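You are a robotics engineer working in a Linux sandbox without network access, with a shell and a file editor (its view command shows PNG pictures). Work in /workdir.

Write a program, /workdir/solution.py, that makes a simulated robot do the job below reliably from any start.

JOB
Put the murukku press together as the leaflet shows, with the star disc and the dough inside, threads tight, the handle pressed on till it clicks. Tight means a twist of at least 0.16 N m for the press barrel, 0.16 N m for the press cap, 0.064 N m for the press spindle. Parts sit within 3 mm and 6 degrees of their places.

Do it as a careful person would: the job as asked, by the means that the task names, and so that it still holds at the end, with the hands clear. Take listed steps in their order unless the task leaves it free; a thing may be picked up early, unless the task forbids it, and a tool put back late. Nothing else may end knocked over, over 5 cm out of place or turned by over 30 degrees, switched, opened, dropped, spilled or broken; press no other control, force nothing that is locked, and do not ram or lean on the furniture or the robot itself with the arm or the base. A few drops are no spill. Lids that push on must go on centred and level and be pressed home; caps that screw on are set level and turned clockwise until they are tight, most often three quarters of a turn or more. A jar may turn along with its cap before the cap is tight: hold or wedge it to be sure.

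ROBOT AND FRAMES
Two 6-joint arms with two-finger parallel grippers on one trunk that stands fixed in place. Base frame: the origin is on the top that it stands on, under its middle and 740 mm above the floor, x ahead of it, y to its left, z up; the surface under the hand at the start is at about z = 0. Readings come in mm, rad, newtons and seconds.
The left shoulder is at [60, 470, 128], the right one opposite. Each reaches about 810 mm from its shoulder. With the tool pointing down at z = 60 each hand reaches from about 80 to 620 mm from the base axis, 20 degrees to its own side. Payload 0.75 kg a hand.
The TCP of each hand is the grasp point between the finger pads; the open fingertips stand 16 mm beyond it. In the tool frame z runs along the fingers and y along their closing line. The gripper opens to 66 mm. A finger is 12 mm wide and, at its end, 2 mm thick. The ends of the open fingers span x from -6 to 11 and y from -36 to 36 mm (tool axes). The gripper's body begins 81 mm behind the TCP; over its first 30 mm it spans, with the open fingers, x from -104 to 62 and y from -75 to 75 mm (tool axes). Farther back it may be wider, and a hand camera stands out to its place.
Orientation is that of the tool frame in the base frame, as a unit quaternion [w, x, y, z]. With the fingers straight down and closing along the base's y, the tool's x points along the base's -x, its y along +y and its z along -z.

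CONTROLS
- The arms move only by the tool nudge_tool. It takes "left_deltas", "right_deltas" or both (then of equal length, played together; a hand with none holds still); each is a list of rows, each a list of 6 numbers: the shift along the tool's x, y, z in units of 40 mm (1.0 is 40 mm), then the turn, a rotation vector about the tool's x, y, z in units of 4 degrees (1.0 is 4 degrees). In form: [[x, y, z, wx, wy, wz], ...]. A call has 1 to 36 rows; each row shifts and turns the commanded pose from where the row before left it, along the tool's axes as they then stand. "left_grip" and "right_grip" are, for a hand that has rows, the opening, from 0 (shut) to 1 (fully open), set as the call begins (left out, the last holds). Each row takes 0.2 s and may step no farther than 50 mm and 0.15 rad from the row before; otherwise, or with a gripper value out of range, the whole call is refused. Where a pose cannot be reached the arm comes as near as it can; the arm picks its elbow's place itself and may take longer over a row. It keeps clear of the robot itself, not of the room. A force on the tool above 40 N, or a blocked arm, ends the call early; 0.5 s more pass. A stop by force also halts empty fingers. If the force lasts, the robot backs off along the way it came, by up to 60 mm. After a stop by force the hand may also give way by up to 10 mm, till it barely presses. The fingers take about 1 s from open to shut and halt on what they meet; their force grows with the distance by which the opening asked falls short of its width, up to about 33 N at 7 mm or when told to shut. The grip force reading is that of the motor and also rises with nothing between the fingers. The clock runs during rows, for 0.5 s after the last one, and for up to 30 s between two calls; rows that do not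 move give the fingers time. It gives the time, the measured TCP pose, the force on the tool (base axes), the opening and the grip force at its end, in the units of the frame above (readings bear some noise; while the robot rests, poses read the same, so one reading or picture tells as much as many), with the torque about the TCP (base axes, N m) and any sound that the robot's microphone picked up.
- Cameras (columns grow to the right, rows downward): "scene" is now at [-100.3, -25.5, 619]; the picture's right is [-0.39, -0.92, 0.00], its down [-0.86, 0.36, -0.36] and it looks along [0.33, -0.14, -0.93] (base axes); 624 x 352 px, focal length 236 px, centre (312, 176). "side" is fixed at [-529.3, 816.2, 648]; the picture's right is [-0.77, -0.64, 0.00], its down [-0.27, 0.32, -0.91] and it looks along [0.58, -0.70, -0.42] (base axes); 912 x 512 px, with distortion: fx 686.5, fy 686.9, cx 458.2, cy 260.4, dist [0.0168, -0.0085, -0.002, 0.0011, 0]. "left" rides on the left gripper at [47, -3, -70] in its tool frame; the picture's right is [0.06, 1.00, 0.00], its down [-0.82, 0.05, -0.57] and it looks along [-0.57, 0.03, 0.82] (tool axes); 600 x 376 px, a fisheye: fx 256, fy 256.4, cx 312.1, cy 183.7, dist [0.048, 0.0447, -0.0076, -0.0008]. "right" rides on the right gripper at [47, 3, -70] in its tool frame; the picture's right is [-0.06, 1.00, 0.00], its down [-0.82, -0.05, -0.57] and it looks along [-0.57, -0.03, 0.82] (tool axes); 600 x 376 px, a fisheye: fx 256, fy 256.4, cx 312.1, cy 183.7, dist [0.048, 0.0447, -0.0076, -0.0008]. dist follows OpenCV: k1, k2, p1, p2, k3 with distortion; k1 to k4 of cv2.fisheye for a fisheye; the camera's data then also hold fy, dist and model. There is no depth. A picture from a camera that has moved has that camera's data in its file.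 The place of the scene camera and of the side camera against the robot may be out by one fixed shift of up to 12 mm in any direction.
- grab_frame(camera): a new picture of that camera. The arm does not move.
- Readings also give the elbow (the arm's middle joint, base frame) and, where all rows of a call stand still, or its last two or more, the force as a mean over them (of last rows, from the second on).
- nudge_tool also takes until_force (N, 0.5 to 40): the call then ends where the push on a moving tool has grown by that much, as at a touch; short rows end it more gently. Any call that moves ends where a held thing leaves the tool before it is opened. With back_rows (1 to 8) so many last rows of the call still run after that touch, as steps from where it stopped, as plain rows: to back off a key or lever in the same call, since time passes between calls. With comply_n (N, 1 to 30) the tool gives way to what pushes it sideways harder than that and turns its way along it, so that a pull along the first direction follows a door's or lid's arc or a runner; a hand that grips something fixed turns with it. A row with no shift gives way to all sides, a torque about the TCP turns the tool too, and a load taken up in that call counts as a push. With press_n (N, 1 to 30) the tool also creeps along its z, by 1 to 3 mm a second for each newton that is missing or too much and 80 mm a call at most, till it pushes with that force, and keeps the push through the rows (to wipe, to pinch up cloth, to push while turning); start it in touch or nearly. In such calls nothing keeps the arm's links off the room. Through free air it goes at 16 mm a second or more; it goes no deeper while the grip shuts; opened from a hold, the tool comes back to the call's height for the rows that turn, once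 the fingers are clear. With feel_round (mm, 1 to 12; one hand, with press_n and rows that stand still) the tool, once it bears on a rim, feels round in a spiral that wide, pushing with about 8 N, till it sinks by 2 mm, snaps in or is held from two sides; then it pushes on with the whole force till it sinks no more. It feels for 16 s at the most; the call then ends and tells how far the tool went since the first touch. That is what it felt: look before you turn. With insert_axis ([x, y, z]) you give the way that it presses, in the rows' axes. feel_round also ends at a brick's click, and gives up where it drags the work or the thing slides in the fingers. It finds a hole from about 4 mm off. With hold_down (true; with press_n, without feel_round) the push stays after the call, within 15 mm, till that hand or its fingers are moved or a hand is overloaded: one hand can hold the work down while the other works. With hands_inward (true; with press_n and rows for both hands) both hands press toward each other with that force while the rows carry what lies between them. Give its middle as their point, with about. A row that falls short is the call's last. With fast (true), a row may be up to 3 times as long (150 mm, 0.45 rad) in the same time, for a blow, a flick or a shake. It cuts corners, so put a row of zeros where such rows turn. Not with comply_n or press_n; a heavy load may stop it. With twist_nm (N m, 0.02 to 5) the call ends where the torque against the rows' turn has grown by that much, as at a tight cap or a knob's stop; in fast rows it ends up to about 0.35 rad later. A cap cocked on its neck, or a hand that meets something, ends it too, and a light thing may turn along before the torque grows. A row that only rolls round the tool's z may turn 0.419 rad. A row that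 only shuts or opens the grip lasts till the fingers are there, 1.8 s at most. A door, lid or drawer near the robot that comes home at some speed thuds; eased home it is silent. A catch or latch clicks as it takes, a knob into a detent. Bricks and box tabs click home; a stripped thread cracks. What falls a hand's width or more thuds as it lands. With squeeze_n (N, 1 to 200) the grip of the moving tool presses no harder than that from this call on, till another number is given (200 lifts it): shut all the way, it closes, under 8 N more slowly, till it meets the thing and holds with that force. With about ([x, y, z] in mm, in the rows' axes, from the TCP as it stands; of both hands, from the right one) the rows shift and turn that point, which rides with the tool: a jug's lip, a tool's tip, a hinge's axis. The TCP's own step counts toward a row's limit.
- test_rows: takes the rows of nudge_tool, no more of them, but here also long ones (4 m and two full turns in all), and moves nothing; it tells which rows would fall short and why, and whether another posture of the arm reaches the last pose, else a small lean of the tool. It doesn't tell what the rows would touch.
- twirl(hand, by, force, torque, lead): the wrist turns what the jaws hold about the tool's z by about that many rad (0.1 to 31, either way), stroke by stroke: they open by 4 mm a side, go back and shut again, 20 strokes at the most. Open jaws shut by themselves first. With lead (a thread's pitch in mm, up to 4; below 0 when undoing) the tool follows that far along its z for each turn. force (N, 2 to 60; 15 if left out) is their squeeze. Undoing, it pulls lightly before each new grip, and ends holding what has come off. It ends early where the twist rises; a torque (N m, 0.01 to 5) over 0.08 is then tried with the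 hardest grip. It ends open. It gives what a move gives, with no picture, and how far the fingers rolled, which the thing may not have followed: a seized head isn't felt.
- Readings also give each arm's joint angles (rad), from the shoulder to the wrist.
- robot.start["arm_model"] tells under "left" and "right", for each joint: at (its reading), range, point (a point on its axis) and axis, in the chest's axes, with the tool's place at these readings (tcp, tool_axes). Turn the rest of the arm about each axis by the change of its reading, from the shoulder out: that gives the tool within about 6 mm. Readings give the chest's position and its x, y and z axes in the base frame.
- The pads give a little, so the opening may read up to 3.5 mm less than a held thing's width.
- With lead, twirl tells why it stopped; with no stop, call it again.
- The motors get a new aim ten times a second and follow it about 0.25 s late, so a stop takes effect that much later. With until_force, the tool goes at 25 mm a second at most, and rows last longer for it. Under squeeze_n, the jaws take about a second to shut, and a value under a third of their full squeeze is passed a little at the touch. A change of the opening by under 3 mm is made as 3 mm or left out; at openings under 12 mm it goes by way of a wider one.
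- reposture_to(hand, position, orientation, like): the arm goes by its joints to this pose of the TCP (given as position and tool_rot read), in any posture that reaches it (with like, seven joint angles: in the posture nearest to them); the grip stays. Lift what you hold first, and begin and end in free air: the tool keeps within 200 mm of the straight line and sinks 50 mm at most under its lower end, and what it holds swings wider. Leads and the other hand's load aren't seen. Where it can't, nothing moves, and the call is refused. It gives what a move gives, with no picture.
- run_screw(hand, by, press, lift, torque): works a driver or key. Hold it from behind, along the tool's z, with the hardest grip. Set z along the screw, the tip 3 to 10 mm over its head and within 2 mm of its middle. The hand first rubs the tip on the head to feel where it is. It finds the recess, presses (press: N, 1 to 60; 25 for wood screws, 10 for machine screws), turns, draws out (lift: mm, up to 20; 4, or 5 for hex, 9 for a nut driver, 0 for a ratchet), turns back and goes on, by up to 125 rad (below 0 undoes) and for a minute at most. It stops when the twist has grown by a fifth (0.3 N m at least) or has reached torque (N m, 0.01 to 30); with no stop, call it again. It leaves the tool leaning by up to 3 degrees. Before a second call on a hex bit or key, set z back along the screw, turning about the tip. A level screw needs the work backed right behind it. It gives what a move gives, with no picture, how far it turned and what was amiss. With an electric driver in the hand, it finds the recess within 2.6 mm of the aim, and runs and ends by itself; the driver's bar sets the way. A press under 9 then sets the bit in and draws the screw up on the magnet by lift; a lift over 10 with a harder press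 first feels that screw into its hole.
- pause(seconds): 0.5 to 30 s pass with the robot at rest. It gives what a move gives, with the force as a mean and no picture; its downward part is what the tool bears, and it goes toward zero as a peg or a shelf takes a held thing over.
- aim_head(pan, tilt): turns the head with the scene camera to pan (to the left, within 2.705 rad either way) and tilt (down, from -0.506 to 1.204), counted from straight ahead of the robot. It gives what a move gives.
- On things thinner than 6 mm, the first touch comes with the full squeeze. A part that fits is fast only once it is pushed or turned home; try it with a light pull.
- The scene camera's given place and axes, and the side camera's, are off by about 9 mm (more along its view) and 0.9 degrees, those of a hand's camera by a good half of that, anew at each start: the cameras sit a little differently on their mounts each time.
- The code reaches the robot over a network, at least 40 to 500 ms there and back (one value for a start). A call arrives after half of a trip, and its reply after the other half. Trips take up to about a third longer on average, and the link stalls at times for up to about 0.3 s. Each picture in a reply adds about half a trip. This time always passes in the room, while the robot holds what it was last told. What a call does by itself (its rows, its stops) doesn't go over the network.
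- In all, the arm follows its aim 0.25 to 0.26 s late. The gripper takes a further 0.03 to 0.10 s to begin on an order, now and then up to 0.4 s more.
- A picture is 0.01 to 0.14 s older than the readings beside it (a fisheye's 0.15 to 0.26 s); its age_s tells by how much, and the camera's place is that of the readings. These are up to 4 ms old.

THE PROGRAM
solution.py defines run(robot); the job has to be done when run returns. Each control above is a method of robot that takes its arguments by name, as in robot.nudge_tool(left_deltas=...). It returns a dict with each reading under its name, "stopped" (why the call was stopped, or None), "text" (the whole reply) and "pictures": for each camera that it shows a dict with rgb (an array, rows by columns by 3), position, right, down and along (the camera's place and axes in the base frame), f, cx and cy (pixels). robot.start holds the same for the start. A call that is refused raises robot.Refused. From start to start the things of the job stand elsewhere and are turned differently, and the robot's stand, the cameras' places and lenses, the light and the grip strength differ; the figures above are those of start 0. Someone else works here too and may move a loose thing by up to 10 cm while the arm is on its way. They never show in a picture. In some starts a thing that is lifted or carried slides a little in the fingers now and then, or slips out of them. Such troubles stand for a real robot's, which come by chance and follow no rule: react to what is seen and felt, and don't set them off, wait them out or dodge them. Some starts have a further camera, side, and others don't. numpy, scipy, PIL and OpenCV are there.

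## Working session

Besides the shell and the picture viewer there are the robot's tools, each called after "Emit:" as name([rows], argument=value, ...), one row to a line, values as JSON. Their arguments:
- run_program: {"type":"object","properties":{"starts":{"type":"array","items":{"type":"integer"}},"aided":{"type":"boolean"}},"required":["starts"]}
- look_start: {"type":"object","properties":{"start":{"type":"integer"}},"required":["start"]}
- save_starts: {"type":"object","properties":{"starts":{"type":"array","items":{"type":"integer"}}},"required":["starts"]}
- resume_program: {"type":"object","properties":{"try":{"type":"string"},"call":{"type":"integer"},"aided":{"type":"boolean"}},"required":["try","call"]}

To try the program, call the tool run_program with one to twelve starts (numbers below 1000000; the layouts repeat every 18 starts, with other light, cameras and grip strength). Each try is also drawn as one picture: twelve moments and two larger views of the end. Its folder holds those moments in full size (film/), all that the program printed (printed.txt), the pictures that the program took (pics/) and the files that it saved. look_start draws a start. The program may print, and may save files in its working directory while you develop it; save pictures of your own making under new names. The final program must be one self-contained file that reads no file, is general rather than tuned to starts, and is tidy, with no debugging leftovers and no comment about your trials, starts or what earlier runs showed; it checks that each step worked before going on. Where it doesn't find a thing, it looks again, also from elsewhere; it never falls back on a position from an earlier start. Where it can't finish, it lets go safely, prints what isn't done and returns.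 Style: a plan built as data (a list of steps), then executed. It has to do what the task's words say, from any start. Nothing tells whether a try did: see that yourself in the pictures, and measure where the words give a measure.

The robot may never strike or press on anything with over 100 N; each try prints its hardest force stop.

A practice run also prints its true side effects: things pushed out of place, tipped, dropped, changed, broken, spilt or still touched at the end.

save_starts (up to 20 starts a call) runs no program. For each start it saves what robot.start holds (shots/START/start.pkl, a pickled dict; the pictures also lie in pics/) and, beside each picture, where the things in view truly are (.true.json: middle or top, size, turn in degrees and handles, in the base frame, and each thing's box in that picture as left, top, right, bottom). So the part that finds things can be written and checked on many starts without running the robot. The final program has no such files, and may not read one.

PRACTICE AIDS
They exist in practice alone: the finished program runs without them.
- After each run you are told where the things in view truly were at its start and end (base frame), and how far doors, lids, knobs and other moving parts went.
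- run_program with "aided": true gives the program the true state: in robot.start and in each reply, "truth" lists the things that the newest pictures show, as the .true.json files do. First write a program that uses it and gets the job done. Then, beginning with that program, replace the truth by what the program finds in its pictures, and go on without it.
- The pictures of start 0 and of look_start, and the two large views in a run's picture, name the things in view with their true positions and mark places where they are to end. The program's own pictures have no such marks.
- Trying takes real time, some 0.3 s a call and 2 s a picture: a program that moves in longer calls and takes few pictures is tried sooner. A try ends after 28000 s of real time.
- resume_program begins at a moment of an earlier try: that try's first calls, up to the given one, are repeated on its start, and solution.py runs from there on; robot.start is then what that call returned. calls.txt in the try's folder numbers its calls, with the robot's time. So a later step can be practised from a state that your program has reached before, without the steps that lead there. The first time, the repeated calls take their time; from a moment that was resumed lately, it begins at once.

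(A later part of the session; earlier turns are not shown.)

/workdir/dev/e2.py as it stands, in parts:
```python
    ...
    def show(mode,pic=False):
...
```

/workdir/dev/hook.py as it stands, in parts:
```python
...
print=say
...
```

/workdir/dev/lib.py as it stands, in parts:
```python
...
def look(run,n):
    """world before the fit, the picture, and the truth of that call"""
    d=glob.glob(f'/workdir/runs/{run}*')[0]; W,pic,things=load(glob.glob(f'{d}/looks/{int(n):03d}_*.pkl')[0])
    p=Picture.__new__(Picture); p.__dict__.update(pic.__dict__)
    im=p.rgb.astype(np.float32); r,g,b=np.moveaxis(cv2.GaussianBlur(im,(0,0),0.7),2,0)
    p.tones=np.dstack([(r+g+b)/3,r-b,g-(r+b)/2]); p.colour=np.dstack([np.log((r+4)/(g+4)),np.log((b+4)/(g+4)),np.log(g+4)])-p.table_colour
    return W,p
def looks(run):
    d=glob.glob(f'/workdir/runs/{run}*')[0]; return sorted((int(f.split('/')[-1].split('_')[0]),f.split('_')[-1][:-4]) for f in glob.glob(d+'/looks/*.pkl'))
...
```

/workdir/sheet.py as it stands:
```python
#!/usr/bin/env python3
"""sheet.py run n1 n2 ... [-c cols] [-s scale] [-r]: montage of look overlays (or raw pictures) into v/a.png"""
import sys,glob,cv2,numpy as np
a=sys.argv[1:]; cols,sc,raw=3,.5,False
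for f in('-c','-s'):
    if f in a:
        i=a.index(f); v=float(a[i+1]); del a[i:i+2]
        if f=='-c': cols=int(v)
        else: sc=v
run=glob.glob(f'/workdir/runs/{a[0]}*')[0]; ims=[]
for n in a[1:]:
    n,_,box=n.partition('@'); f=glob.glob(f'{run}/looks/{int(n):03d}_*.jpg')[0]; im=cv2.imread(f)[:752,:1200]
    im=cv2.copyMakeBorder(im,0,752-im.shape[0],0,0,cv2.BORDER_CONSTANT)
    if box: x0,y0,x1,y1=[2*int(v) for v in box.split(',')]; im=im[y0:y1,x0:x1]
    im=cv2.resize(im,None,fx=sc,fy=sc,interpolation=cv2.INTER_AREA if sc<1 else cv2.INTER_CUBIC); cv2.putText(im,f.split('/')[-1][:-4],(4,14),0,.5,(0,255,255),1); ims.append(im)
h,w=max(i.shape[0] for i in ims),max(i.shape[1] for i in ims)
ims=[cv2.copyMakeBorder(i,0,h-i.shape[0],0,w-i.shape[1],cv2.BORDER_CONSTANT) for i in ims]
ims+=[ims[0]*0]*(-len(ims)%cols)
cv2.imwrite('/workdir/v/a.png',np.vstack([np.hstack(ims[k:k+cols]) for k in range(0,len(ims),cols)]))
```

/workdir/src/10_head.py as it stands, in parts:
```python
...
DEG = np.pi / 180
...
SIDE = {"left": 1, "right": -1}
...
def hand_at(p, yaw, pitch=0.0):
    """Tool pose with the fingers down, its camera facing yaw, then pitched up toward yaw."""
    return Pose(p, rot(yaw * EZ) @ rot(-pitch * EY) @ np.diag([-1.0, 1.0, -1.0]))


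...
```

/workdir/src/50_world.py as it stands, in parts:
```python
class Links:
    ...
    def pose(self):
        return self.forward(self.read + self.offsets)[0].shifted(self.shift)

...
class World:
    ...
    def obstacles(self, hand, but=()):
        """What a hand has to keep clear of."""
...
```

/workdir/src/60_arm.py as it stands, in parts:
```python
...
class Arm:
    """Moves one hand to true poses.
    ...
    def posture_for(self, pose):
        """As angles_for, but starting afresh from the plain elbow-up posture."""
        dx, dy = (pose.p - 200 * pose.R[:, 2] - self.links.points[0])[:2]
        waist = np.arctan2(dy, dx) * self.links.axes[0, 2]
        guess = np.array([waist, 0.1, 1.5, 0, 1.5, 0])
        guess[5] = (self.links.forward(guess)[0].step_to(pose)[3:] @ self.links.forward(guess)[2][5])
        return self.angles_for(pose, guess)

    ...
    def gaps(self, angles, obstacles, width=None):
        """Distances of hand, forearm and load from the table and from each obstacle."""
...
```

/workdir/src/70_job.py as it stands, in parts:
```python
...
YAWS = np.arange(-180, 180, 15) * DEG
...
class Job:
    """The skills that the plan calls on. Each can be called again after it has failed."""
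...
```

Emit:
run_program(starts=[0,2,13,5], aided=true)

```text
start 0: the program ran to its end; ended at 1089 s after 553 calls; force stops 0; side effects: none; picture: runs/024_start0/film.png
truly, at the start (base frame, mm): press foot ring middle [119.0, -76.0, 12.0], turned -119.0 degrees; star disc middle [66.0, 207.0, 28.0], turned -91.0 degrees; roll of dough middle [239.0, 274.0, 40.0], turned -86.0 degrees; press piston middle [68.0, -217.0, 16.0], turned -105.0 degrees; press barrel middle [179.0, 141.0, 53.0], turned -104.0 degrees; press cap middle [6.0, -296.0, 13.0], turned -81.0 degrees; press spindle middle [261.0, -247.0, 63.0], turned -103.0 degrees; press handle middle [235.0, -359.0, 28.0], turned -103.0 degrees; murukku press leaflet middle [423.0, 54.0, 133.0], turned -90.0 degrees; steel saucer middle [239.0, 274.0, 6.0], turned -86.0 degrees; spindle holder middle [244.0, -320.0, 19.0], turned -103.0 degrees; fine-hole disc middle [68.0, 290.0, 28.0], turned -91.0 degrees; ribbon disc middle [65.0, 124.0, 28.0], turned -91.0 degrees; disc holder middle [66.0, 207.0, 13.0], turned -91.0 degrees
truly, at the end (base frame, mm): press foot ring middle [119.0, -14.0, 12.0], turned -153.0 degrees; star disc middle [118.0, -15.0, 6.0], turned -95.0 degrees; roll of dough middle [120.0, -12.0, 42.0], turned -155.0 degrees; press piston middle [120.0, -15.0, 93.0], turned -154.0 degrees; press barrel middle [119.0, -14.0, 60.0], turned -153.0 degrees; press cap middle [119.0, -14.0, 115.0], turned 7.0 degrees; press spindle middle [119.0, -14.0, 160.0], turned 79.0 degrees; press handle middle [234.0, -363.0, 28.0], turned -119.0 degrees; fine-hole disc middle [68.0, 290.0, 28.0], turned -91.0 degrees; steel saucer middle [239.0, 274.0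, 6.0], turned -86.0 degrees; spindle holder middle [242.0, -323.0, 19.0], turned -103.0 degrees; disc holder middle [66.0, 207.0, 13.0], turned -91.0 degrees; ribbon disc middle [65.0, 124.0, 28.0], turned -91.0 degrees; murukku press leaflet middle [423.0, 54.0, 133.0], turned -90.0 degrees
@215 put the piston onto the dough: the piston is not where it was
@271 set the cap onto the barrel: the cap slipped out of the right hand
@369 set the spindle into the cap: the spindle slipped out of the right hand
@496 set the handle onto the spindle: the spindle cannot be made out
@504 set the handle onto the spindle: the spindle cannot be made out
@512 set the handle onto the spindle: the spindle cannot be made out
@521 set the handle onto the spindle: the spindle cannot be made out
@530 set the handle onto the spindle: the spindle cannot be made out
@538 set the handle onto the spindle: the spindle cannot be made out
@553 Not done: set the handle onto the spindle; press the handle on till it clicks; take the hands away

start 2: the program ran to its end; ended at 448 s after 238 calls; force stops 0; side effects: none; picture: runs/024_start2/film.png
truly, at the start (base frame, mm): press foot ring middle [133.0, -65.0, 12.0], turned -95.0 degrees; star disc middle [-15.0, 236.0, 28.0], turned -84.0 degrees; roll of dough middle [285.0, 163.0, 40.0], turned -80.0 degrees; press piston middle [-72.0, -80.0, 16.0], turned -114.0 degrees; press barrel middle [84.0, 66.0, 53.0], turned -84.0 degrees; press cap middle [63.0, -304.0, 13.0], turned -98.0 degrees; press spindle middle [206.0, -186.0, 63.0], turned -98.0 degrees; press handle middle [189.0, -300.0, 28.0], turned -98.0 degrees; murukku press leaflet middle [406.0, -158.0, 133.0], turned -82.0 degrees; steel saucer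 middle [285.0, 163.0, 6.0], turned -80.0 degrees; spindle holder middle [195.0, -260.0, 19.0], turned -98.0 degrees; ribbon disc middle [-7.0, 154.0, 28.0], turned -84.0 degrees; disc holder middle [-15.0, 236.0, 13.0], turned -84.0 degrees
truly, at the end (base frame, mm): press foot ring middle [125.0, -35.0, 12.0], turned -112.0 degrees; star disc middle [126.0, -36.0, 6.0], turned -75.0 degrees; roll of dough middle [125.0, -36.0, 42.0], turned -150.0 degrees; press piston middle [-72.0, -80.0, 16.0], turned -114.0 degrees; press barrel middle [125.0, -35.0, 60.0], turned -87.0 degrees; press cap middle [63.0, -304.0, 13.0], turned -98.0 degrees; press spindle middle [206.0, -186.0, 63.0], turned -98.0 degrees; press handle middle [189.0, -300.0, 28.0], turned -98.0 degrees; spindle holder middle [195.0, -260.0, 19.0], turned -98.0 degrees; fine-hole disc middle [-24.0, 319.0, 28.0], turned -84.0 degrees; disc holder middle [-15.0, 236.0, 13.0], turned -84.0 degrees; ribbon disc middle [-7.0, 154.0, 28.0], turned -84.0 degrees; steel saucer middle [285.0, 163.0, 6.0], turned -80.0 degrees; murukku press leaflet middle [406.0, -158.0, 133.0], turned -82.0 degrees
@217 put the piston onto the dough: no clear way for the right hand to [-78. -79. 150.]
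@221 put the piston onto the dough: no clear way for the right hand to [-78. -79. 150.]
@225 put the piston onto the dough: no clear way for the right hand to [-78. -79. 150.]
@229 put the piston onto the dough: no clear way for the right hand to [-78. -79. 150.]
@233 put the piston onto the dough: no clear way for the right hand to [-78. -79. 150.]
@237 put the piston onto the dough: no clear way for the right hand to [-78. -79. 150.]
@238 Not done: put the piston onto the dough; set the cap onto the barrel; tighten the cap; set the spind

start 13: the program ran to its end; ended at 138 s after 80 calls; force stops 0; side effects: none; picture: runs/024_start13/film.png
truly, at the start (base frame, mm): press foot ring middle [169.0, 73.0, 12.0], turned -102.0 degrees; star disc middle [-21.0, 226.0, 28.0], turned -84.0 degrees; roll of dough middle [246.0, 301.0, 40.0], turned -103.0 degrees; press piston middle [-24.0, -90.0, 16.0], turned -110.0 degrees; press barrel middle [105.0, 241.0, 53.0], turned -105.0 degrees; press cap middle [-21.0, -201.0, 13.0], turned -77.0 degrees; press spindle middle [189.0, -138.0, 63.0], turned -89.0 degrees; press handle middle [191.0, -253.0, 28.0], turned -89.0 degrees; steel saucer middle [246.0, 301.0, 6.0], turned -103.0 degrees; spindle holder middle [190.0, -213.0, 19.0], turned -89.0 degrees; murukku press leaflet middle [411.0, -70.0, 133.0], turned -100.0 degrees
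truly, at the end (base frame, mm): press foot ring middle [139.0, 3.0, 12.0], turned -102.0 degrees; star disc middle [17.0, 179.0, 14.0], turned -79.0 degrees; roll of dough middle [246.0, 301.0, 40.0], turned -103.0 degrees; press piston middle [-24.0, -90.0, 16.0], turned -110.0 degrees; press barrel middle [105.0, 241.0, 53.0], turned -105.0 degrees; press cap middle [-21.0, -201.0, 13.0], turned -77.0 degrees; press spindle middle [189.0, -138.0, 63.0], turned -89.0 degrees; press handle middle [191.0, -253.0, 28.0], turned -89.0 degrees; spindle holder middle [190.0, -213.0, 19.0], turned -89.0 degrees; steel saucer middle [246.0, 301.0, 6.0], turned -103.0 degrees; fine-hole disc middle [-30.0, 306.0, 28.0], turned -84.0 degrees; disc holder middle [-22.0, 224.0, 13.0], turned -84.0 degrees; ribbon disc middle [-14.0, 141.0, 28.0], turned -84.0 degrees; murukku press leaflet middle [411.0, -70.0, 133.0], turned -100.0 degrees
@58 lay the star disc into the ring: the disc slipped out of the left hand
@69 lay the star disc into the ring: the left hand met something
@72 lay the star disc into the ring: no room for the left hand
@74 lay the star disc into the ring: no room for the left hand
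@76 lay the star disc into the ring: no room for the left hand
@78 lay the star disc into the ring: no room for the left hand
@80 Not done: lay the star disc into the ring; set the barrel into the ring; tighten the barrel; put the

start 5: the program ran to its end; ended at 837 s after 387 calls; force stops 0; side effects: none; picture: runs/024_start5/film.png
truly, at the start (base frame, mm): press foot ring middle [183.0, -13.0, 12.0], turned -96.0 degrees; star disc middle [-18.0, 197.0, 28.0], turned -83.0 degrees; roll of dough middle [170.0, 299.0, 40.0], turned -117.0 degrees; press piston middle [76.0, -54.0, 16.0], turned -98.0 degrees; press barrel middle [221.0, 130.0, 53.0], turned -79.0 degrees; press cap middle [8.0, -241.0, 13.0], turned -62.0 degrees; press spindle middle [214.0, -138.0, 63.0], turned -89.0 degrees; press handle middle [216.0, -253.0, 28.0], turned -89.0 degrees; murukku press leaflet middle [432.0, -117.0, 133.0], turned -105.0 degrees; spindle holder middle [215.0, -213.0, 19.0], turned -89.0 degrees; steel saucer middle [170.0, 299.0, 6.0], turned -117.0 degrees; ribbon disc middle [-8.0, 114.0, 28.0], turned -83.0 degrees
truly, at the end (base frame, mm): press foot ring middle [167.0, -8.0, 12.0], turned -122.0 degrees; star disc middle [168.0, -9.0, 6.0], turned -82.0 degrees; roll of dough middle [166.0, -9.0, 42.0], turned -122.0 degrees; press piston middle [168.0, -8.0, 93.0], turned 149.0 degrees; press barrel middle [167.0, -8.0, 60.0], turned -119.0 degrees; press cap middle [167.0, -8.0, 115.0], turned 64.0 degrees; press spindle middle [214.0, -138.0, 63.0], turned -89.0 degrees; press handle middle [216.0, -253.0, 28.0], turned -89.0 degrees; steel saucer middle [170.0, 299.0, 6.0], turned -117.0 degrees; spindle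 holder middle [215.0, -213.0, 19.0], turned -89.0 degrees; fine-hole disc middle [-27.0, 279.0, 28.0], turned -83.0 degrees; disc holder middle [-18.0, 197.0, 13.0], turned -83.0 degrees; ribbon disc middle [-8.0, 114.0, 28.0], turned -83.0 degrees; murukku press leaflet middle [432.0, -117.0, 133.0], turned -105.0 degrees
@319 set the spindle into the cap: the spindle is nowhere to be seen
@348 set the spindle into the cap: the spindle is not where it was
@356 set the spindle into the cap: the spindle cannot be made out
@365 set the spindle into the cap: the spindle cannot be made out
@375 set the spindle into the cap: the spindle cannot be made out
@384 set the spindle into the cap: the spindle cannot be made out
@387 Not done: set the spindle into the cap; tighten the spindle; set the handle onto the spindle; press
```

```bash
cd /workdir && cat > dev/show.sh <<'E'
#!/bin/bash
# show.sh run from to [width]
awk -v a=$2 -v b=$3 '{n=-1; if($1 ~ /^[0-9]+$/) n=$1+0; else if($1=="LOOK"){split($2,x,"_"); n=x[1]+0} else if($1==">>>") n=substr($2,2)+0; if(n>=a&&n<=b) print}' /workdir/runs/$1*/calls.log | sed -E 's/ (discH|spinH|sauc):[0-9.]+//g; s/ t=\[[^]]*\]//; s/nudge //; s/squeeze_n/sq/; s/^   LOOK /  L/' | cut -c1-${4:-230}
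E
chmod +x dev/show.sh; dev/show.sh 024_start0 264 280; echo; dev/show.sh 024_start0 362 374; echo; dev/show.sh 024_start13 52 72
```

```text
264 {right: 9} t=502.1 p=[7.4,-294.7,17.6] f=[0.0,-0.8,-0.2] w=65.6 g=0.0 
  L265_right d=0.2/0.1 cap:0.81[-2.4,1.6,-0.4]
266 {right: 1, right_grip: 0.0, sq: 200} t=504.0 p=[7.5,-294.7,17.6] f=[-0.9,-0.4,-0.3] w=58.3 g=32.8 
267 {right: 2} t=505.0 p=[7.5,-294.7,17.6] f=[0.5,-0.7,0.8] w=58.3 g=33.2 
268 {right: 7} t=507.3 p=[9.2,-295.5,29.7] f=[0.4,0.3,-2.5] w=58.3 g=32.8 
  L269_right d=0.0/0.0 cap:0.83[-2.1,1.4,0.3]
>>> @269 fetch cap est[-285.   -88.3   12.1] t0.1 y-50 turned=0.00 | cap@269 [7, -297] yaw-82 z12 t1 ring@269 [124, -23] yaw-131 z0 t0
  L270_scene d=0.1/0.0 hand:0.94[-0.6,0.8,-0.3] barr:0.64[-0.8,1.6,-0.5] spin:0.90[-0.3,0.7,-0.3] ring:1.00[-0.6,1.4,0.2]
271 {right: 36} t=510.7 p=[9.8,-293.0,56.5] f=[-0.2,-1.4,-0.5] w=10.8 g=0.1 stopped in row 6 (right hand): the held thing left the tool; the commanded pose is now the measured one
>>> @271 set the cap onto the barrel: the cap slipped out of the right hand
272 {right: 4} t=512.1 p=[9.4,-290.8,76.2] f=[-0.6,0.2,-1.8] w=0.0 g=25.8 
  L273_scene d=0.1/0.0 hand:0.94[-0.6,0.8,-0.3] barr:0.64[-0.7,1.7,-0.5] spin:0.84[-0.4,0.7,-0.3] ring:1.00[-0.6,1.5,0.2] MISS cap(m0.16,c1.0)!
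  L274_scene d=0.1/0.0 hand:0.94[-0.6,0.8,-0.3] barr:0.64[-0.7,1.7,-0.5] spin:0.84[-0.4,0.7,-0.3] ring:1.00[-0.5,1.5,0.2] MISS cap(m0.24,c1.0)!
  L275_scene d=0.1/0.0 hand:0.94[-0.6,0.9,-0.3] barr:0.64[-0.7,1.8,-0.5] spin:0.84[-0.4,0.7,-0.3] ring:1.00[-0.5,1.6,0.2] MISS cap(m0.14,c1.0)!
  L276_left d=0.1/0.1 spin:0.81[-0.4,0.7,-0.3] hand:0.87[-0.7,0.9,-0.3]
  L277_right d=5.1/0.2 cap:0.78[-4.8,4.8,0.0]
278 {right: 1, right_grip: 1.0, sq: 200} t=518.6 p=[9.3,-290.6,76.6] f=[-0.8,-0.5,-1.2] w=66.0 g=0.3 
279 {right: 2} t=519.6 p=[9.3,-290.6,76.6] f=[-0.5,-0.6,-1.4] w=66.0 g=0.0 
280 {right: 8} t=521.9 p=[16.3,-298.0,151.4] f=[-0.7,1.4,-0.8] w=66.0 g=0.0 

362 {right: 5} t=704.9 p=[263.0,-247.7,119.7] f=[0.1,0.2,-0.8] w=48.0 g=0.1 
  L363_right d=0.2/0.1 spin:0.77[-3.3,3.7,-0.4]
364 {right: 9} t=707.7 p=[261.8,-249.2,98.7] f=[-0.3,0.5,-0.7] w=48.0 g=0.1 
365 {right: 5} t=709.4 p=[262.9,-247.9,98.7] f=[0.4,0.5,-0.7] w=48.0 g=0.0 
  L366_right d=0.3/0.0 spin:0.66[-3.2,3.7,-0.5]
367 {right: 1, right_grip: 0.0, sq: 200} t=711.0 p=[262.2,-247.4,98.5] f=[-0.1,-0.6,0.6] w=20.8 g=33.5 
368 {right: 2} t=712.0 p=[262.2,-247.4,98.5] f=[0.4,-0.1,0.4] w=20.8 g=33.1 
369 {right: 12} t=714.2 p=[261.3,-248.5,135.4] f=[0.7,0.3,-1.8] w=0.0 g=25.9 stopped in row 9 (right hand): the held thing left the tool; the commanded pose is now the measured one
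>>> @369 set the spindle into the cap: the spindle slipped out of the right hand
370 {left: 8} t=716.5 p=[200.4,23.9,40.6] f=[-0.8,0.3,-1.9] w=0.0 g=0.3 
  L371_scene d=2.0/0.0 cap:0.69[-4.6,5.9,0.2] hand:0.95[-6.4,5.8,-0.3] spin:0.88[0.7,0.9,-12.5]MOVED[3,-2,0][0,0,0] ring:0.93[-4.3,5.7,0.3]
  L372_scene d=0.1/0.0 cap:0.69[-4.8,6.0,0.2] hand:0.95[-6.6,5.7,-0.3] spin:0.89[1.0,0.8,-12.5] ring:1.00[-4.5,5.8,0.3]
373 {left: 20} t=723.3 p=[164.2,264.5,231.1] f=[1.0,0.0,0.9] w=0.0 g=0.5 
374 {right: 1, right_grip: 0.73, sq: 200} t=724.9 p=[261.5,-248.6,135.5] f=[0.8,0.4,-0.3] w=48.1 g=0.0 

  L052_left d=0.1/0.1 disc:0.86[3.8,4.4,-0.6]
53 {left: 1, left_grip: 0.0, sq: 15} t=104.2 p=[-11.2,234.0,35.9] f=[0.3,1.1,2.4] w=47.4 g=12.7 
54 {left: 2} t=105.2 p=[-11.2,234.0,35.9] f=[-0.6,0.1,0.9] w=47.4 g=13.2 
55 {left: 8} t=107.6 p=[-10.5,234.6,52.1] f=[-0.1,-1.2,-1.2] w=47.4 g=13.2 
  L056_left d=0.3/0.0 disc:0.86[3.9,3.3,-0.5]
>>> @56 fetch disc est[188.8 203.   42. ] t0.4 y-79 turned=0.00 | disc@56 [-21, 228] yaw-85 z42 t0 ring@56 [139, 3] yaw-102 z0 t0
  L057_scene d=0.4/0.0 cap:0.78[3.3,1.9,-0.2] ring:0.94[3.6,1.7,0.1] hand:0.95[3.2,2.2,-0.2] pist:0.91[3.1,1.3,-0.6] barr:0.70[4.5,2.9,-0.5] doug:0.89[4.2,2.2,-0.1] spin:1.00[3.6,2.2,-0.6]
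58 {left: 26} t=111.0 p=[67.4,160.2,123.7] f=[0.3,2.8,-1.5] w=31.5 g=0.1 stopped in row 8 (left hand): the held thing left the tool; the commanded pose is now the measured one
>>> @58 lay the star disc into the ring: the disc slipped out of the left hand
  L059_scene d=0.2/0.0 cap:0.74[3.2,1.8,-0.2] ring:0.94[3.8,1.7,0.1] hand:0.91[3.2,2.2,-0.2] pist:0.94[3.0,1.2,-0.7] spin:1.00[3.5,2.1,-0.6] disc:0.94[3.2,-0.7,12.8]MOVED[-43,25,25][0,0,-19]
  L060_scene d=0.1/0.0 cap:0.74[3.2,1.8,-0.2] ring:0.90[3.8,1.7,0.1] hand:0.94[3.1,2.2,-0.2] pist:0.92[2.9,1.2,-0.7] spin:1.00[3.5,2.1,-0.6] disc:0.95[3.0,-0.9,12.5]
61 {left: 1, left_grip: 1.0, sq: 200} t=114.1 p=[67.2,159.9,123.8] f=[0.2,-1.0,0.3] w=66.0 g=0.0 
62 {left: 2} t=115.1 p=[67.2,159.9,123.8] f=[-0.6,-1.4,0.9] w=66.0 g=0.0 
63 {left: 9} t=117.5 p=[26.3,184.5,151.1] f=[-0.3,-1.3,-0.2] w=66.0 g=0.0 
  L064_left d=1.3/0.1 disc:1.00[4.4,2.9,1.8]MOVED[1,4,-11][0,0,0] barr:0.60[4.4,2.9,-0.5]
65 {left: 9} t=120.3 p=[25.6,188.6,71.0] f=[0.2,0.7,-0.9] w=66.0 g=0.1 
  L066_left d=0.7/0.1 disc:0.91[4.9,3.5,0.6]
67 {left: 8} t=122.8 p=[26.3,189.4,44.0] f=[-0.7,1.7,0.1] w=66.0 g=0.1 
  L068_left d=0.9/0.1 disc:0.83[5.4,3.7,0.5]
69 {left: 9} t=125.6 p=[24.8,187.5,27.4] f=[0.4,3.2,16.0] w=66.0 g=0.0 
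>>> @69 lay the star disc into the ring: the left hand met something
70 {left: 4} t=127.0 p=[25.5,188.7,44.4] f=[-0.5,0.5,-2.8] w=66.0 g=0.1 
  L071_scene d=0.3/0.0 cap:0.70[3.2,1.8,-0.2] ring:0.90[4.0,1.7,0.1] hand:0.95[3.1,2.1,-0.2] pist:0.93[2.9,1.2,-0.7] doug:0.86[4.3,2.2,-0.1] spin:1.00[3.5,2.0,-0.6]
  L072_scene d=0.3/0.0 cap:0.74[3.1,1.7,-0.2] ring:0.94[4.0,1.8,0.1] hand:0.92[3.1,2.1,-0.2] pist:0.92[2.9,1.2,-0.7] doug:0.90[4.2,2.2,-0.1] spin:1.00[3.5,1.9,-0.6]
>>> @72 lay the star disc into the ring: no room for the left hand
```

```bash
cd /workdir && ./sheet.py 024_start13 59@100,80,400,300 64@150,0,450,220 66@150,0,450,220 68@150,0,450,220 -c 4 -s 0.8; cp v/a.png v/b.png; ./sheet.py 024_start0 273 277 371@330,60,630,280 -c 3 -s 0.55; python3 - <<'E'
import cv2,numpy as np
a,b=cv2.imread('/workdir/v/b.png'),cv2.imread('/workdir/v/a.png'); w=max(a.shape[1],b.shape[1])
cv2.imwrite('/workdir/v/a.png',np.vstack([cv2.copyMakeBorder(i,0,0,0,w-i.shape[1],0) for i in (a,b)]))
E
```

```text
(no output)
```

View /workdir/v/a.png

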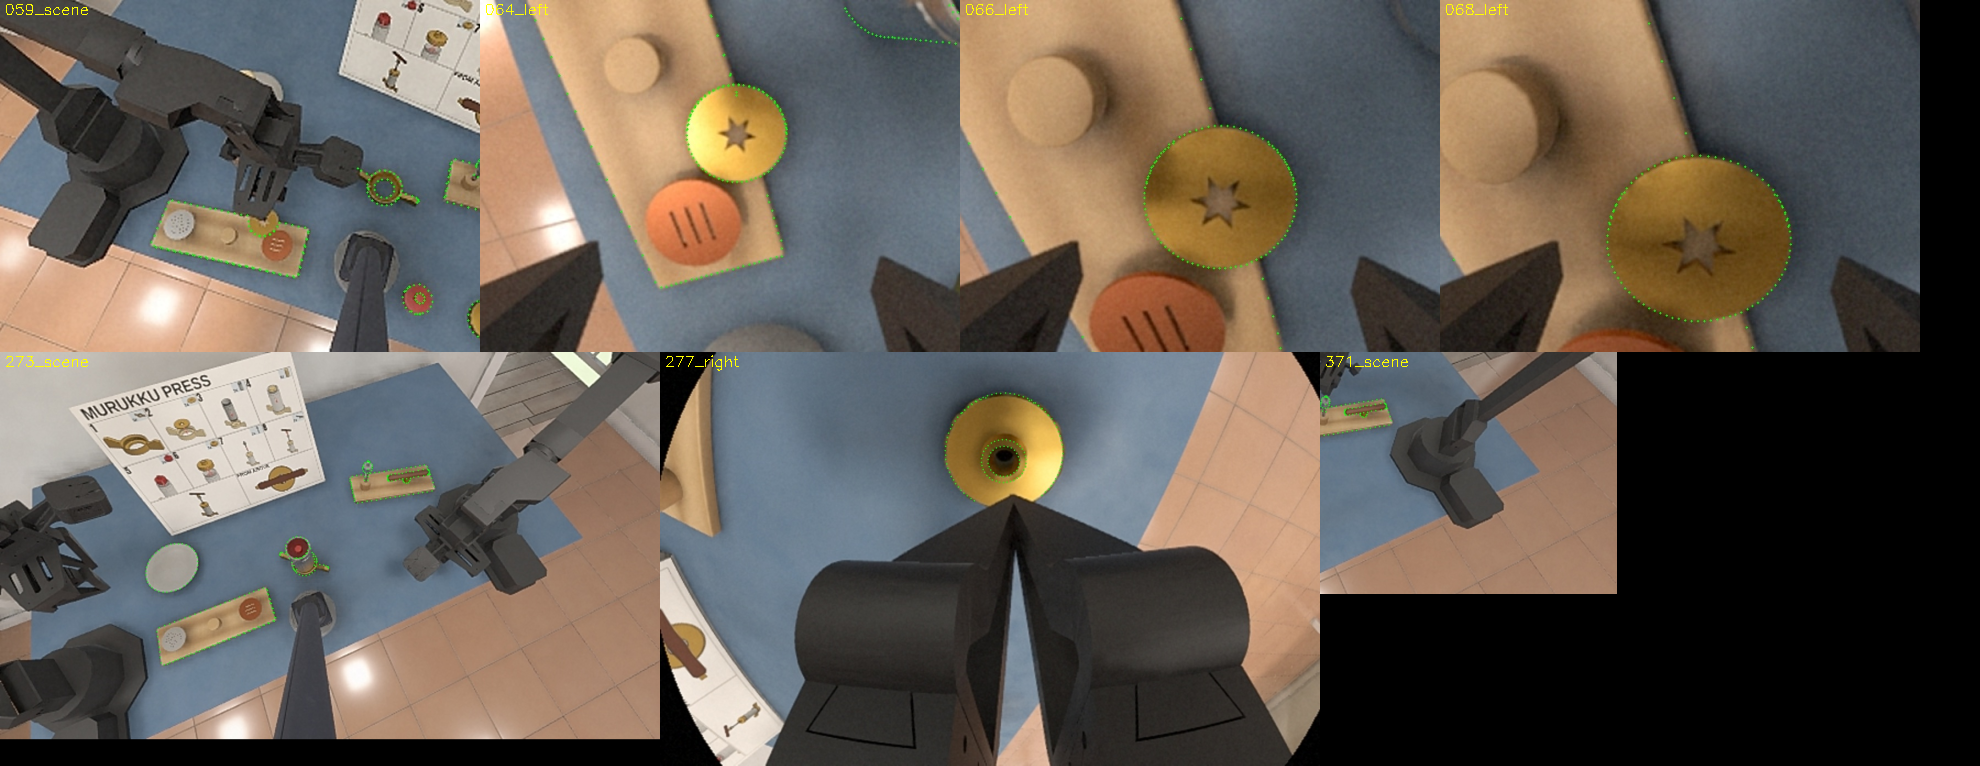

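```bash
cd /workdir && dev/show.sh 024_start0 485 500 | grep "L\|>>>"; echo; grep "LOOK" runs/024_start5*/calls.log | grep -o "LOOK [0-9a-z_]*\| spin[:(][^ ]*" | tr '\n' ' ' | sed 's/LOOK/\n/g' | grep spin | tr '\n' ';' | cut -c1-1500; echo;  dev/show.sh 024_start5 340 356 | grep "L\|>>>"
```

```text
  L488_right d=1.0/0.2 hand:0.96[-3.5,5.2,-0.6]
>>> @488 fetch handle est[ -55.5 -362.    37.6] t0.7 y50 turned=0.00 | hand@488 [233, -362] yaw-103 z38 t1 ring@488 [119, -14] yaw-153 z0 t0
  L489_scene d=0.3/0.0 cap:0.84[-3.4,5.1,0.2] spin:0.85[-3.8,5.2,-0.3] ring:0.92[-3.2,5.2,0.2] MISS hand(m0.58,c0.5)
  L491_right d=0.8/0.3 hand:0.86[-5.0,4.7,-1.2]
  L496_right d=0.6/0.1 hand:0.89[-5.6,4.1,-0.7]
>>> @496 set the handle onto the spindle: the spindle cannot be made out
  L498_scene d=0.2/0.0 cap:0.89[-3.1,5.1,0.2] ring:0.92[-2.9,5.2,0.2] hand:0.73[-5.4,4.8,-1.1] spin:0.93[-3.5,5.1,-0.3]
>>> @498 fetch handle est[ -0.5   0.9 224.7] t0.5 y0 turned=0.00 | hand@498 [120, -13] yaw-154 z226 t0 ring@498 [119, -14] yaw-153 z0 t0
  L499_scene d=0.1/0.0 cap:0.88[-3.1,5.1,0.2] ring:0.92[-2.8,5.2,0.2] hand:0.86[-5.4,5.0,-1.2] spin:0.86[-3.5,5.1,-0.4]

 000_scene  spin(m0.52,c0.8)! ; 002_left  spin(m0.85,c0.9,f0.03)! ; 004_right  spin(m0.45,c0.9)! ; 005_scene  spin(m0.48,c0.8)! ; 010_left  spin(m0.84,c0.9,f0.06)! ; 011_scene  spin(m0.44,c0.8)! ; 027_scene  spin(m0.44,c0.8)! ; 047_scene  spin(m0.39,c0.8)! ; 051_left  spin(m1.14,c0.3)! ; 063_scene  spin(m0.50,c0.8)! ; 065_left  spin(m0.89,c0.9,f0.02)! ; 069_left  spin(m0.99,c0.9,f0.14)! ; 072_left  spin(m0.97,c0.9,f0.06)! ; 136_scene  spin(m0.24,c0.8)! ; 142_left  spin(m0.31,c0.9)! ; 154_scene  spin(m0.42,c0.8)! ; 170_left  spin(m0.50,c0.5)! ; 171_scene  spin(m0.41,c0.8)! ; 211_scene  spin(m0.22,c0.8)! ; 227_scene  spin(m0.51,c0.8)! ; 289_scene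  spin(m0.40,c0.8)! ; 290_scene  spin(m0.40,c0.8)! ; 296_scene  spin(m0.47,c0.8)! ; 304_right  spin(m0.61,c0.5)! ; 310_right  spin(m0.73,c1.0)! ; 313_left  spin(m0.96,c0.5,f0.20)! ; 320_scene  spin(m0.42,c0.8)! ; 321_scene  spin(m0.38,c0.8)! ; 322_scene  spin(m0.39,c0.8)! ; 324_right  spin(m0.37,c0.9)! ; 326_scene  spin(m0.44,c0.8)! ; 334_right  spin(m0.45,c0.5)! ; 340_right  spin(m0.72,c1.0)! ; 343_left  spin(m0.94,c0.5,f0.16) ; 348_right  spin(m0.45,c0.9)! ; 349_scene  spin(m0.63,c0.4)! ; 350_scene  spin(m0.62,c0.5) ; 354_right  spin(m0.90,c0.9,f0.05) ; 356_right  spin(m0.87,c0.8,f0.13) ; 363_right  spin(m0.93,c0.9,f0.07) ; 365_right  spin(m0.88,c0.8,f0.10) ; 372_right  spin(m0.92,c0.9,f0.11) ; 375_right  spin(m0.89,c0.8,f0.10) ; 382_right  spin(m0.90,c0.9,f0.09) ; 384_right  spin(m0.87,c0.8,f0.11) ;

  L340_right d=0.4/0.0 cap:0.97[1.4,1.8,0.0] ring:0.89[1.6,1.6,0.4] MISS spin(m0.72,c1.0)!
  L343_left d=0.3/0.1 MISS spin(m0.94,c0.5,f0.16)
  L348_right d=0.3/0.1 MISS spin(m0.45,c0.9)!
>>> @348 set the spindle into the cap: the spindle is not where it was
  L349_scene d=0.1/0.0 cap:0.69[1.4,1.8,0.0] ring:0.90[1.6,1.6,0.4] MISS spin(m0.63,c0.4)!
  L350_scene d=0.1/0.0 cap:0.68[1.3,1.7,0.0] ring:0.90[1.6,1.6,0.4] MISS spin(m0.62,c0.5)
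  L354_right d=0.1/0.1 MISS spin(m0.90,c0.9,f0.05)
  L356_right d=0.1/0.0 MISS spin(m0.87,c0.8,f0.13)
>>> @356 set the spindle into the cap: the spindle cannot be made out
```

```bash
cd /workdir && ./sheet.py 024_start5 0 354 -c 2 -s 0.8; cp v/a.png v/b.png; ./sheet.py 024_start0 491 496 -c 2 -s 0.8; cat > dev/stack.py <<'E'
import cv2,numpy as np
a,b=cv2.imread('/workdir/v/b.png'),cv2.imread('/workdir/v/a.png'); w=max(a.shape[1],b.shape[1])
cv2.imwrite('/workdir/v/a.png',np.vstack([cv2.copyMakeBorder(i,0,0,0,w-i.shape[1],0) for i in (a,b)]))
E
python3 dev/stack.py; dev/show.sh 024_start5 0 3 400
```

```text
>>> @0 STEP find the parts t=0 cpu=1
  L000_scene d=4.6/0.6MOVED[0,5,0][0,0,0] ring:1.00[0.7,1.0,-0.0]MOVED[3,3,0][0,0,0] cap:0.77[5.0,5.9,-0.0] barr:0.56[-0.2,-1.8,-0.5]MOVED[3,4,0][0,0,0]MOVED[2,6,0][0,0,0] pist:0.76[3.7,2.2,-0.5] disc:1.00[5.8,-3.0,-0.5] doug:0.89[0.1,-7.2,0.0]MOVED[3,4,0][0,0,0] hand:1.00[117.8,56.1,0.0] MISS spin(m0.52,c0.8)!
1 {left: 20} t=9.5 p=[151.8,269.4,231.8] f=[0.3,-1.4,0.3] w=65.9 g=0.1 
  L002_left d=5.7/3.7MOVED[4,2,0][0,0,0]MOVED[4,6,0][0,0,0] ring:0.85[5.4,4.2,-0.0]MOVED[5,3,0][0,0,0] disc:0.92[7.1,0.2,-0.4] doug:0.70[4.7,-0.3,-0.0]MOVED[5,7,0][0,0,0]MOVED[2,4,0][0,0,0] pist:0.96[6.8,5.6,-0.6]MOVED[3,3,0][0,0,0] MISS barr(m1.48,c1.0,f0.35) spin(m0.85,c0.9,f0.03)!
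3 {right: 22} t=16.0 p=[149.7,-269.6,232.5] f=[-0.7,1.2,0.6] w=65.9 g=0.1 
```

View /workdir/v/a.png

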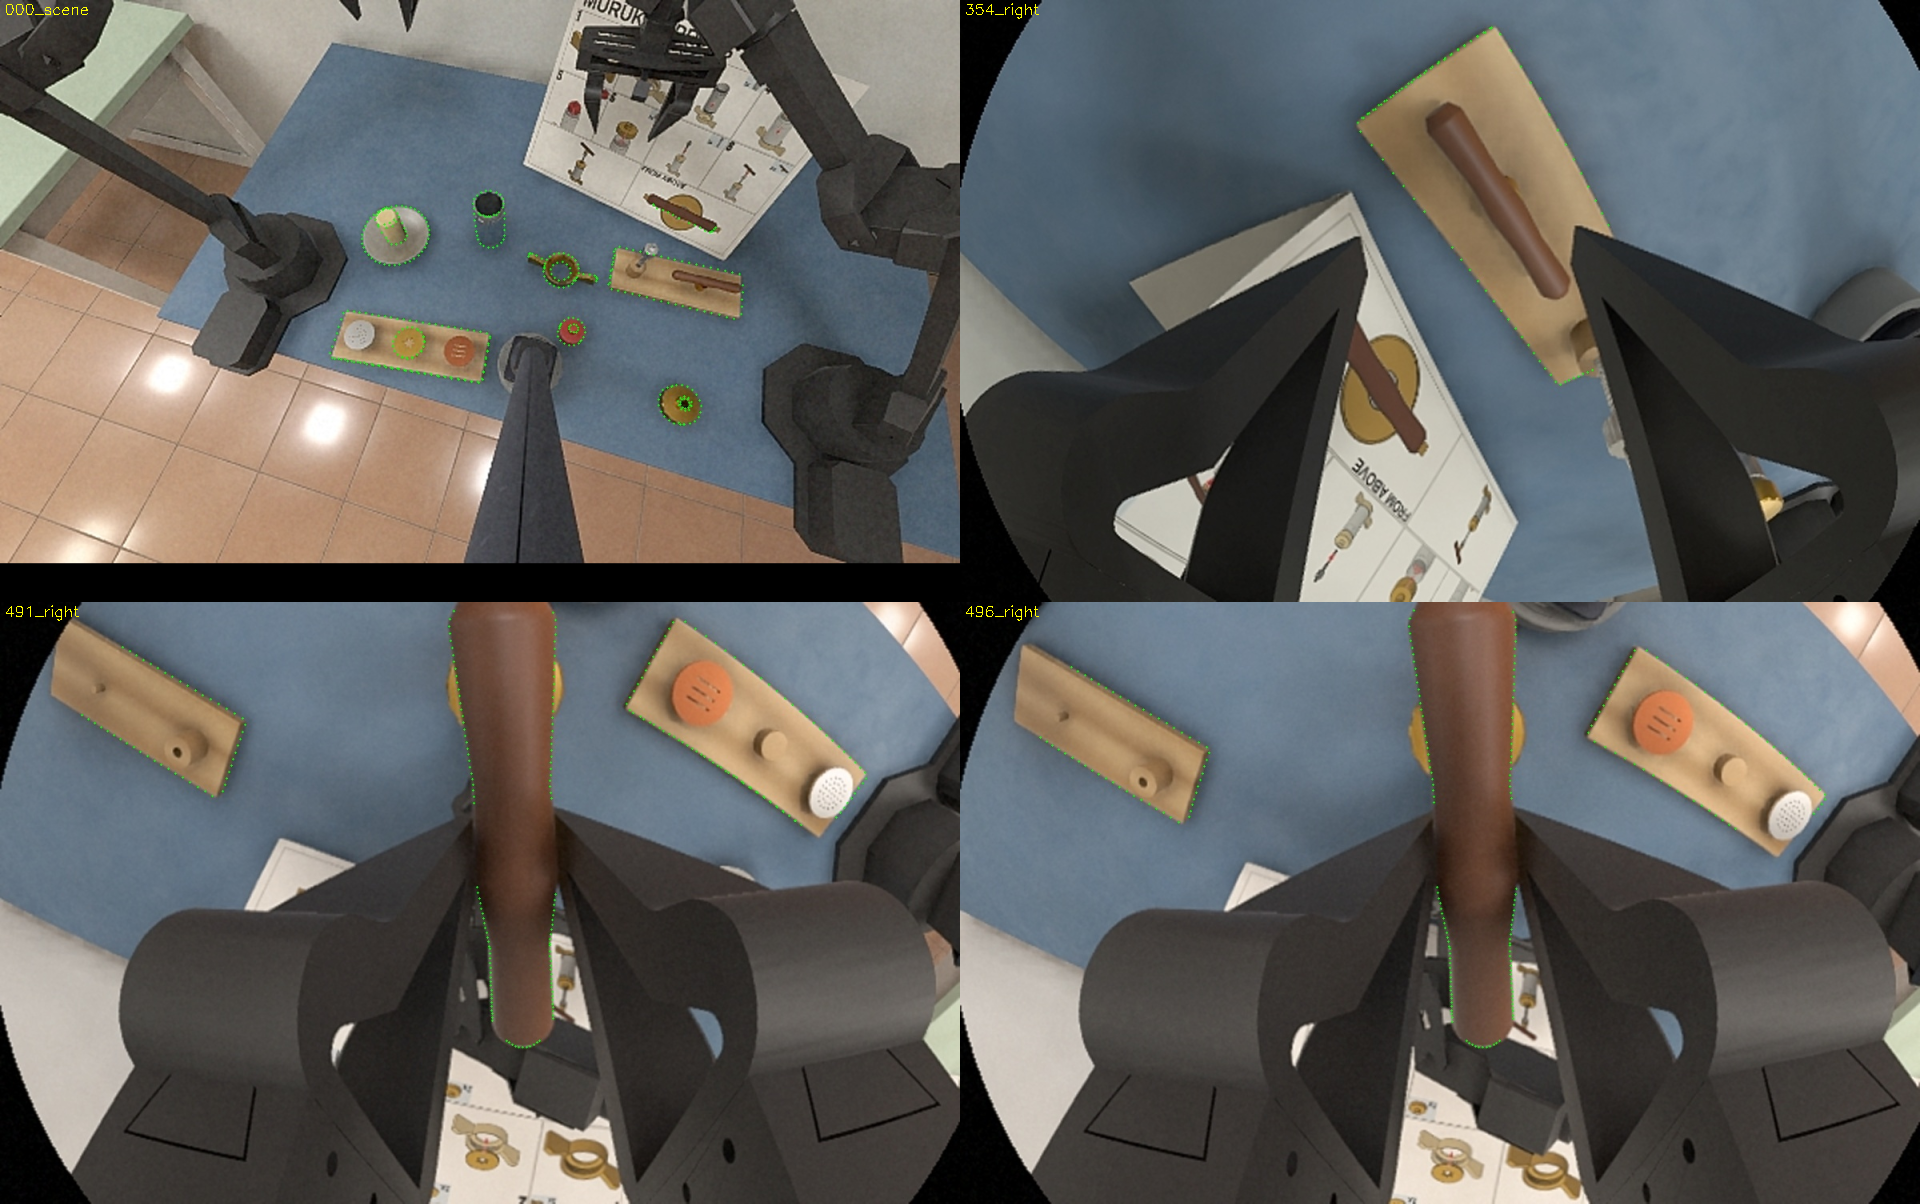

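```bash
cd /workdir && cat >> dev/lib.py <<'E'
class _Robot:
    start=None
def job_at(run,n):
    W,p=look(run,n); j=Job.__new__(Job); j.world=W; j.robot=_Robot(); j.arms={s:Arm(j.robot,W,s) for s in SIDE}
    j.left,j.right,j.ring=j.arms['left'],j.arms['right'],W['ring']; j.wedged=None; j.turned={}; j.origins={}; j.picture=p
    return j
E
dev/show.sh 024_start2 205 218 | cut -c1-150; cat > /tmp/a.py <<'E'
exec(open('/workdir/dev/lib.py').read())
n=[n for n,c in looks('024_start2') if n>217][0]
j=job_at('024_start2',n); a=j.right; W=j.world; t=W['piston']; ob=W.obstacles(a.hand,[t])
print(a.hand.pose.p,a.links.read)
for yaw in YAWS:
    o=[]
    for z in (36,81,150):
        q=a.posture_for(hand_at((*t.pose.p[:2],z),yaw))
        o.append('   -   ' if q is None else f'{a.gaps(q,ob,40)[1:].min():5.0f}#{a.gaps(q,ob,40)[1:].argmin()}')
    print(round(yaw/DEG),*o,None if q is None else q)
E
python3 /tmp/a.py
```

```text
205 {left: 6} t=403.2 p=[129.0,-34.1,173.4] f=[1.2,-5.7,0.8] w=32.3 g=5.1 
  L206_left d=0.2/0.1 doug:0.92[-4.4,-1.1,-0.3] cap:0.73[-7.9,-0.6,-0.4] barr:0.76[-4.9,-1.4,-0.5] ring:0.95[-4.9,-1.6,0.2]
207 {left: 13} t=406.8 p=[128.9,-34.0,134.0] f=[-0.2,-1.1,0.1] w=32.5 g=5.3 
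208 {left: 5} t=408.4 p=[128.7,-31.6,131.0] f=[-0.9,-1.3,-0.5] w=32.5 g=4.9 
209 {left: 1, left_grip: 0.67, sq: 200} t=409.4 p=[128.4,-29.5,130.8] f=[-1.1,4.3,-0.9] w=44.5 g=0.0 
210 {left: 2} t=410.4 p=[128.4,-29.5,130.8] f=[0.1,3.3,-0.5] w=44.5 g=0.0 
211 {left: 15} t=414.0 p=[127.4,-27.5,212.8] f=[-0.8,1.2,-0.9] w=44.5 g=0.0 
212 {left: 8} t=416.3 p=[122.3,-62.1,156.6] f=[0.1,-1.6,-0.3] w=44.5 g=0.1 
  L213_left d=0.9/0.1 barr:0.64[-4.6,-2.2,-0.6] cap:0.77[-7.9,-0.6,-0.4] doug:0.83[-4.4,-0.5,0.3] pist:0.96[-5.8,0.8,-0.9] hand:1.00[-7.6,-2.5,-0.2]
>>> @213 inspect dough est[1.2 0.2 7.1] t0.5 y-172 turned=0.00 | doug@213 [125, -36] yaw-150 z7 t0 ring@213 [125, -35] yaw-112 z0 t0
>>> @213 STEP put the piston onto the dough t=416.3 cpu=30
  L214_scene d=0.0/0.0 cap:0.86[-8.0,-0.6,-0.4] pist:0.87[-5.8,0.8,-0.9] hand:1.00[-8.2,-2.0,-0.2] ring:0.88[-4.4,-2.2,0.2] barr:1.00[-4.4,-2.1,-0.6]
215 {left: 23} t=422.9 p=[154.4,271.5,228.9] f=[-0.7,-1.4,0.8] w=44.5 g=0.1 
216 {right: 1, right_grip: 0.61, sq: 200} t=424.2 p=[156.7,-255.6,231.7] f=[1.3,1.8,0.3] w=39.7 g=0.0 
217 {right: 2} t=425.2 p=[156.7,-255.6,231.7] f=[0.5,0.9,0.9] w=39.7 g=0.1 
>>> @217 put the piston onto the dough: no clear way for the right hand to [-78. -79. 150.]
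  L218_scene d=0.1/0.0 cap:0.89[-8.0,-0.6,-0.4] hand:0.96[-8.1,-2.3,-0.2] barr:0.86[-4.3,-2.0,-0.6] pist:0.87[-5.8,0.9,-0.9] spin:0.92[-6.4,-2.9,-0.4]
[ 152.2 -267.9  231.5] [ 1.2 -0.4  2.  -0.   1.5 -0.1]
-180     3#0   -11#0   -15#0 [ 1.9  0.2  1.5 -0.   1.3 -1.3]
-165    15#0     5#0   -13#0 [ 1.9  0.2  1.5 -0.   1.3 -1.5]
-150     9#0    15#0    -1#0 [ 1.9  0.2  1.5 -0.   1.3 -1.8]
-135     5#0     5#0     5#0 [ 1.9  0.2  1.5 -0.   1.3 -2. ]
-120     7#0     1#0    -2#0 [ 1.9  0.2  1.5 -0.   1.3 -2.3]
-105     5#0     2#0    -4#0 [ 1.9  0.2  1.5 -0.   1.3 -2.6]
-90    16#0     2#0    -2#0 [ 1.9  0.2  1.5 -0.   1.3 -2.8]
-75    -       -       -    None
-60     1#0     1#0     9#0 [ 1.9  0.2  1.5 -0.   1.3  2.9]
-45    -6#0   -11#0    -6#0 [ 1.9  0.2  1.5 -0.   1.3  2.7]
-30    -2#0   -10#0   -17#0 [ 1.9  0.2  1.5 -0.   1.3  2.4]
-15    -7#0   -10#0   -15#0 [ 1.9  0.2  1.5 -0.   1.3  2.1]
0    -6#0   -15#0   -15#0 [ 1.9  0.2  1.5 -0.   1.3  1.9]
15     9#0    -5#0   -17#0 [ 1.9  0.2  1.5 -0.   1.3  1.6]
30    -5#0     4#0    -8#0 [ 1.9  0.2  1.5 -0.   1.3  1.4]
45   -18#0    -9#0    -0#0 [ 1.9  0.2  1.5 -0.   1.3  1.1]
60   -16#0   -15#0   -15#0 [ 1.9  0.2  1.5 -0.   1.3  0.8]
75   -15#0   -14#0   -17#0 [ 1.9  0.2  1.5 -0.   1.3  0.6]
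90    -4#0   -14#0   -14#0 [ 1.9  0.2  1.5 -0.   1.3  0.3]
105     7#0     0#0   -17#0 [ 1.9  0.2  1.5 -0.   1.3  0. ]
120    -8#0    -8#0    -2#0 [ 1.9  0.2  1.5 -0.   1.3 -0.2]
135    -7#0   -14#0   -12#0 [ 1.9  0.2  1.5 -0.   1.3 -0.5]
150    -4#0    -7#0   -15#0 [ 1.9  0.2  1.5 -0.   1.3 -0.7]
165    -6#0   -10#0   -14#0 [ 1.9  0.2  1.5 -0.   1.3 -1. ]
```

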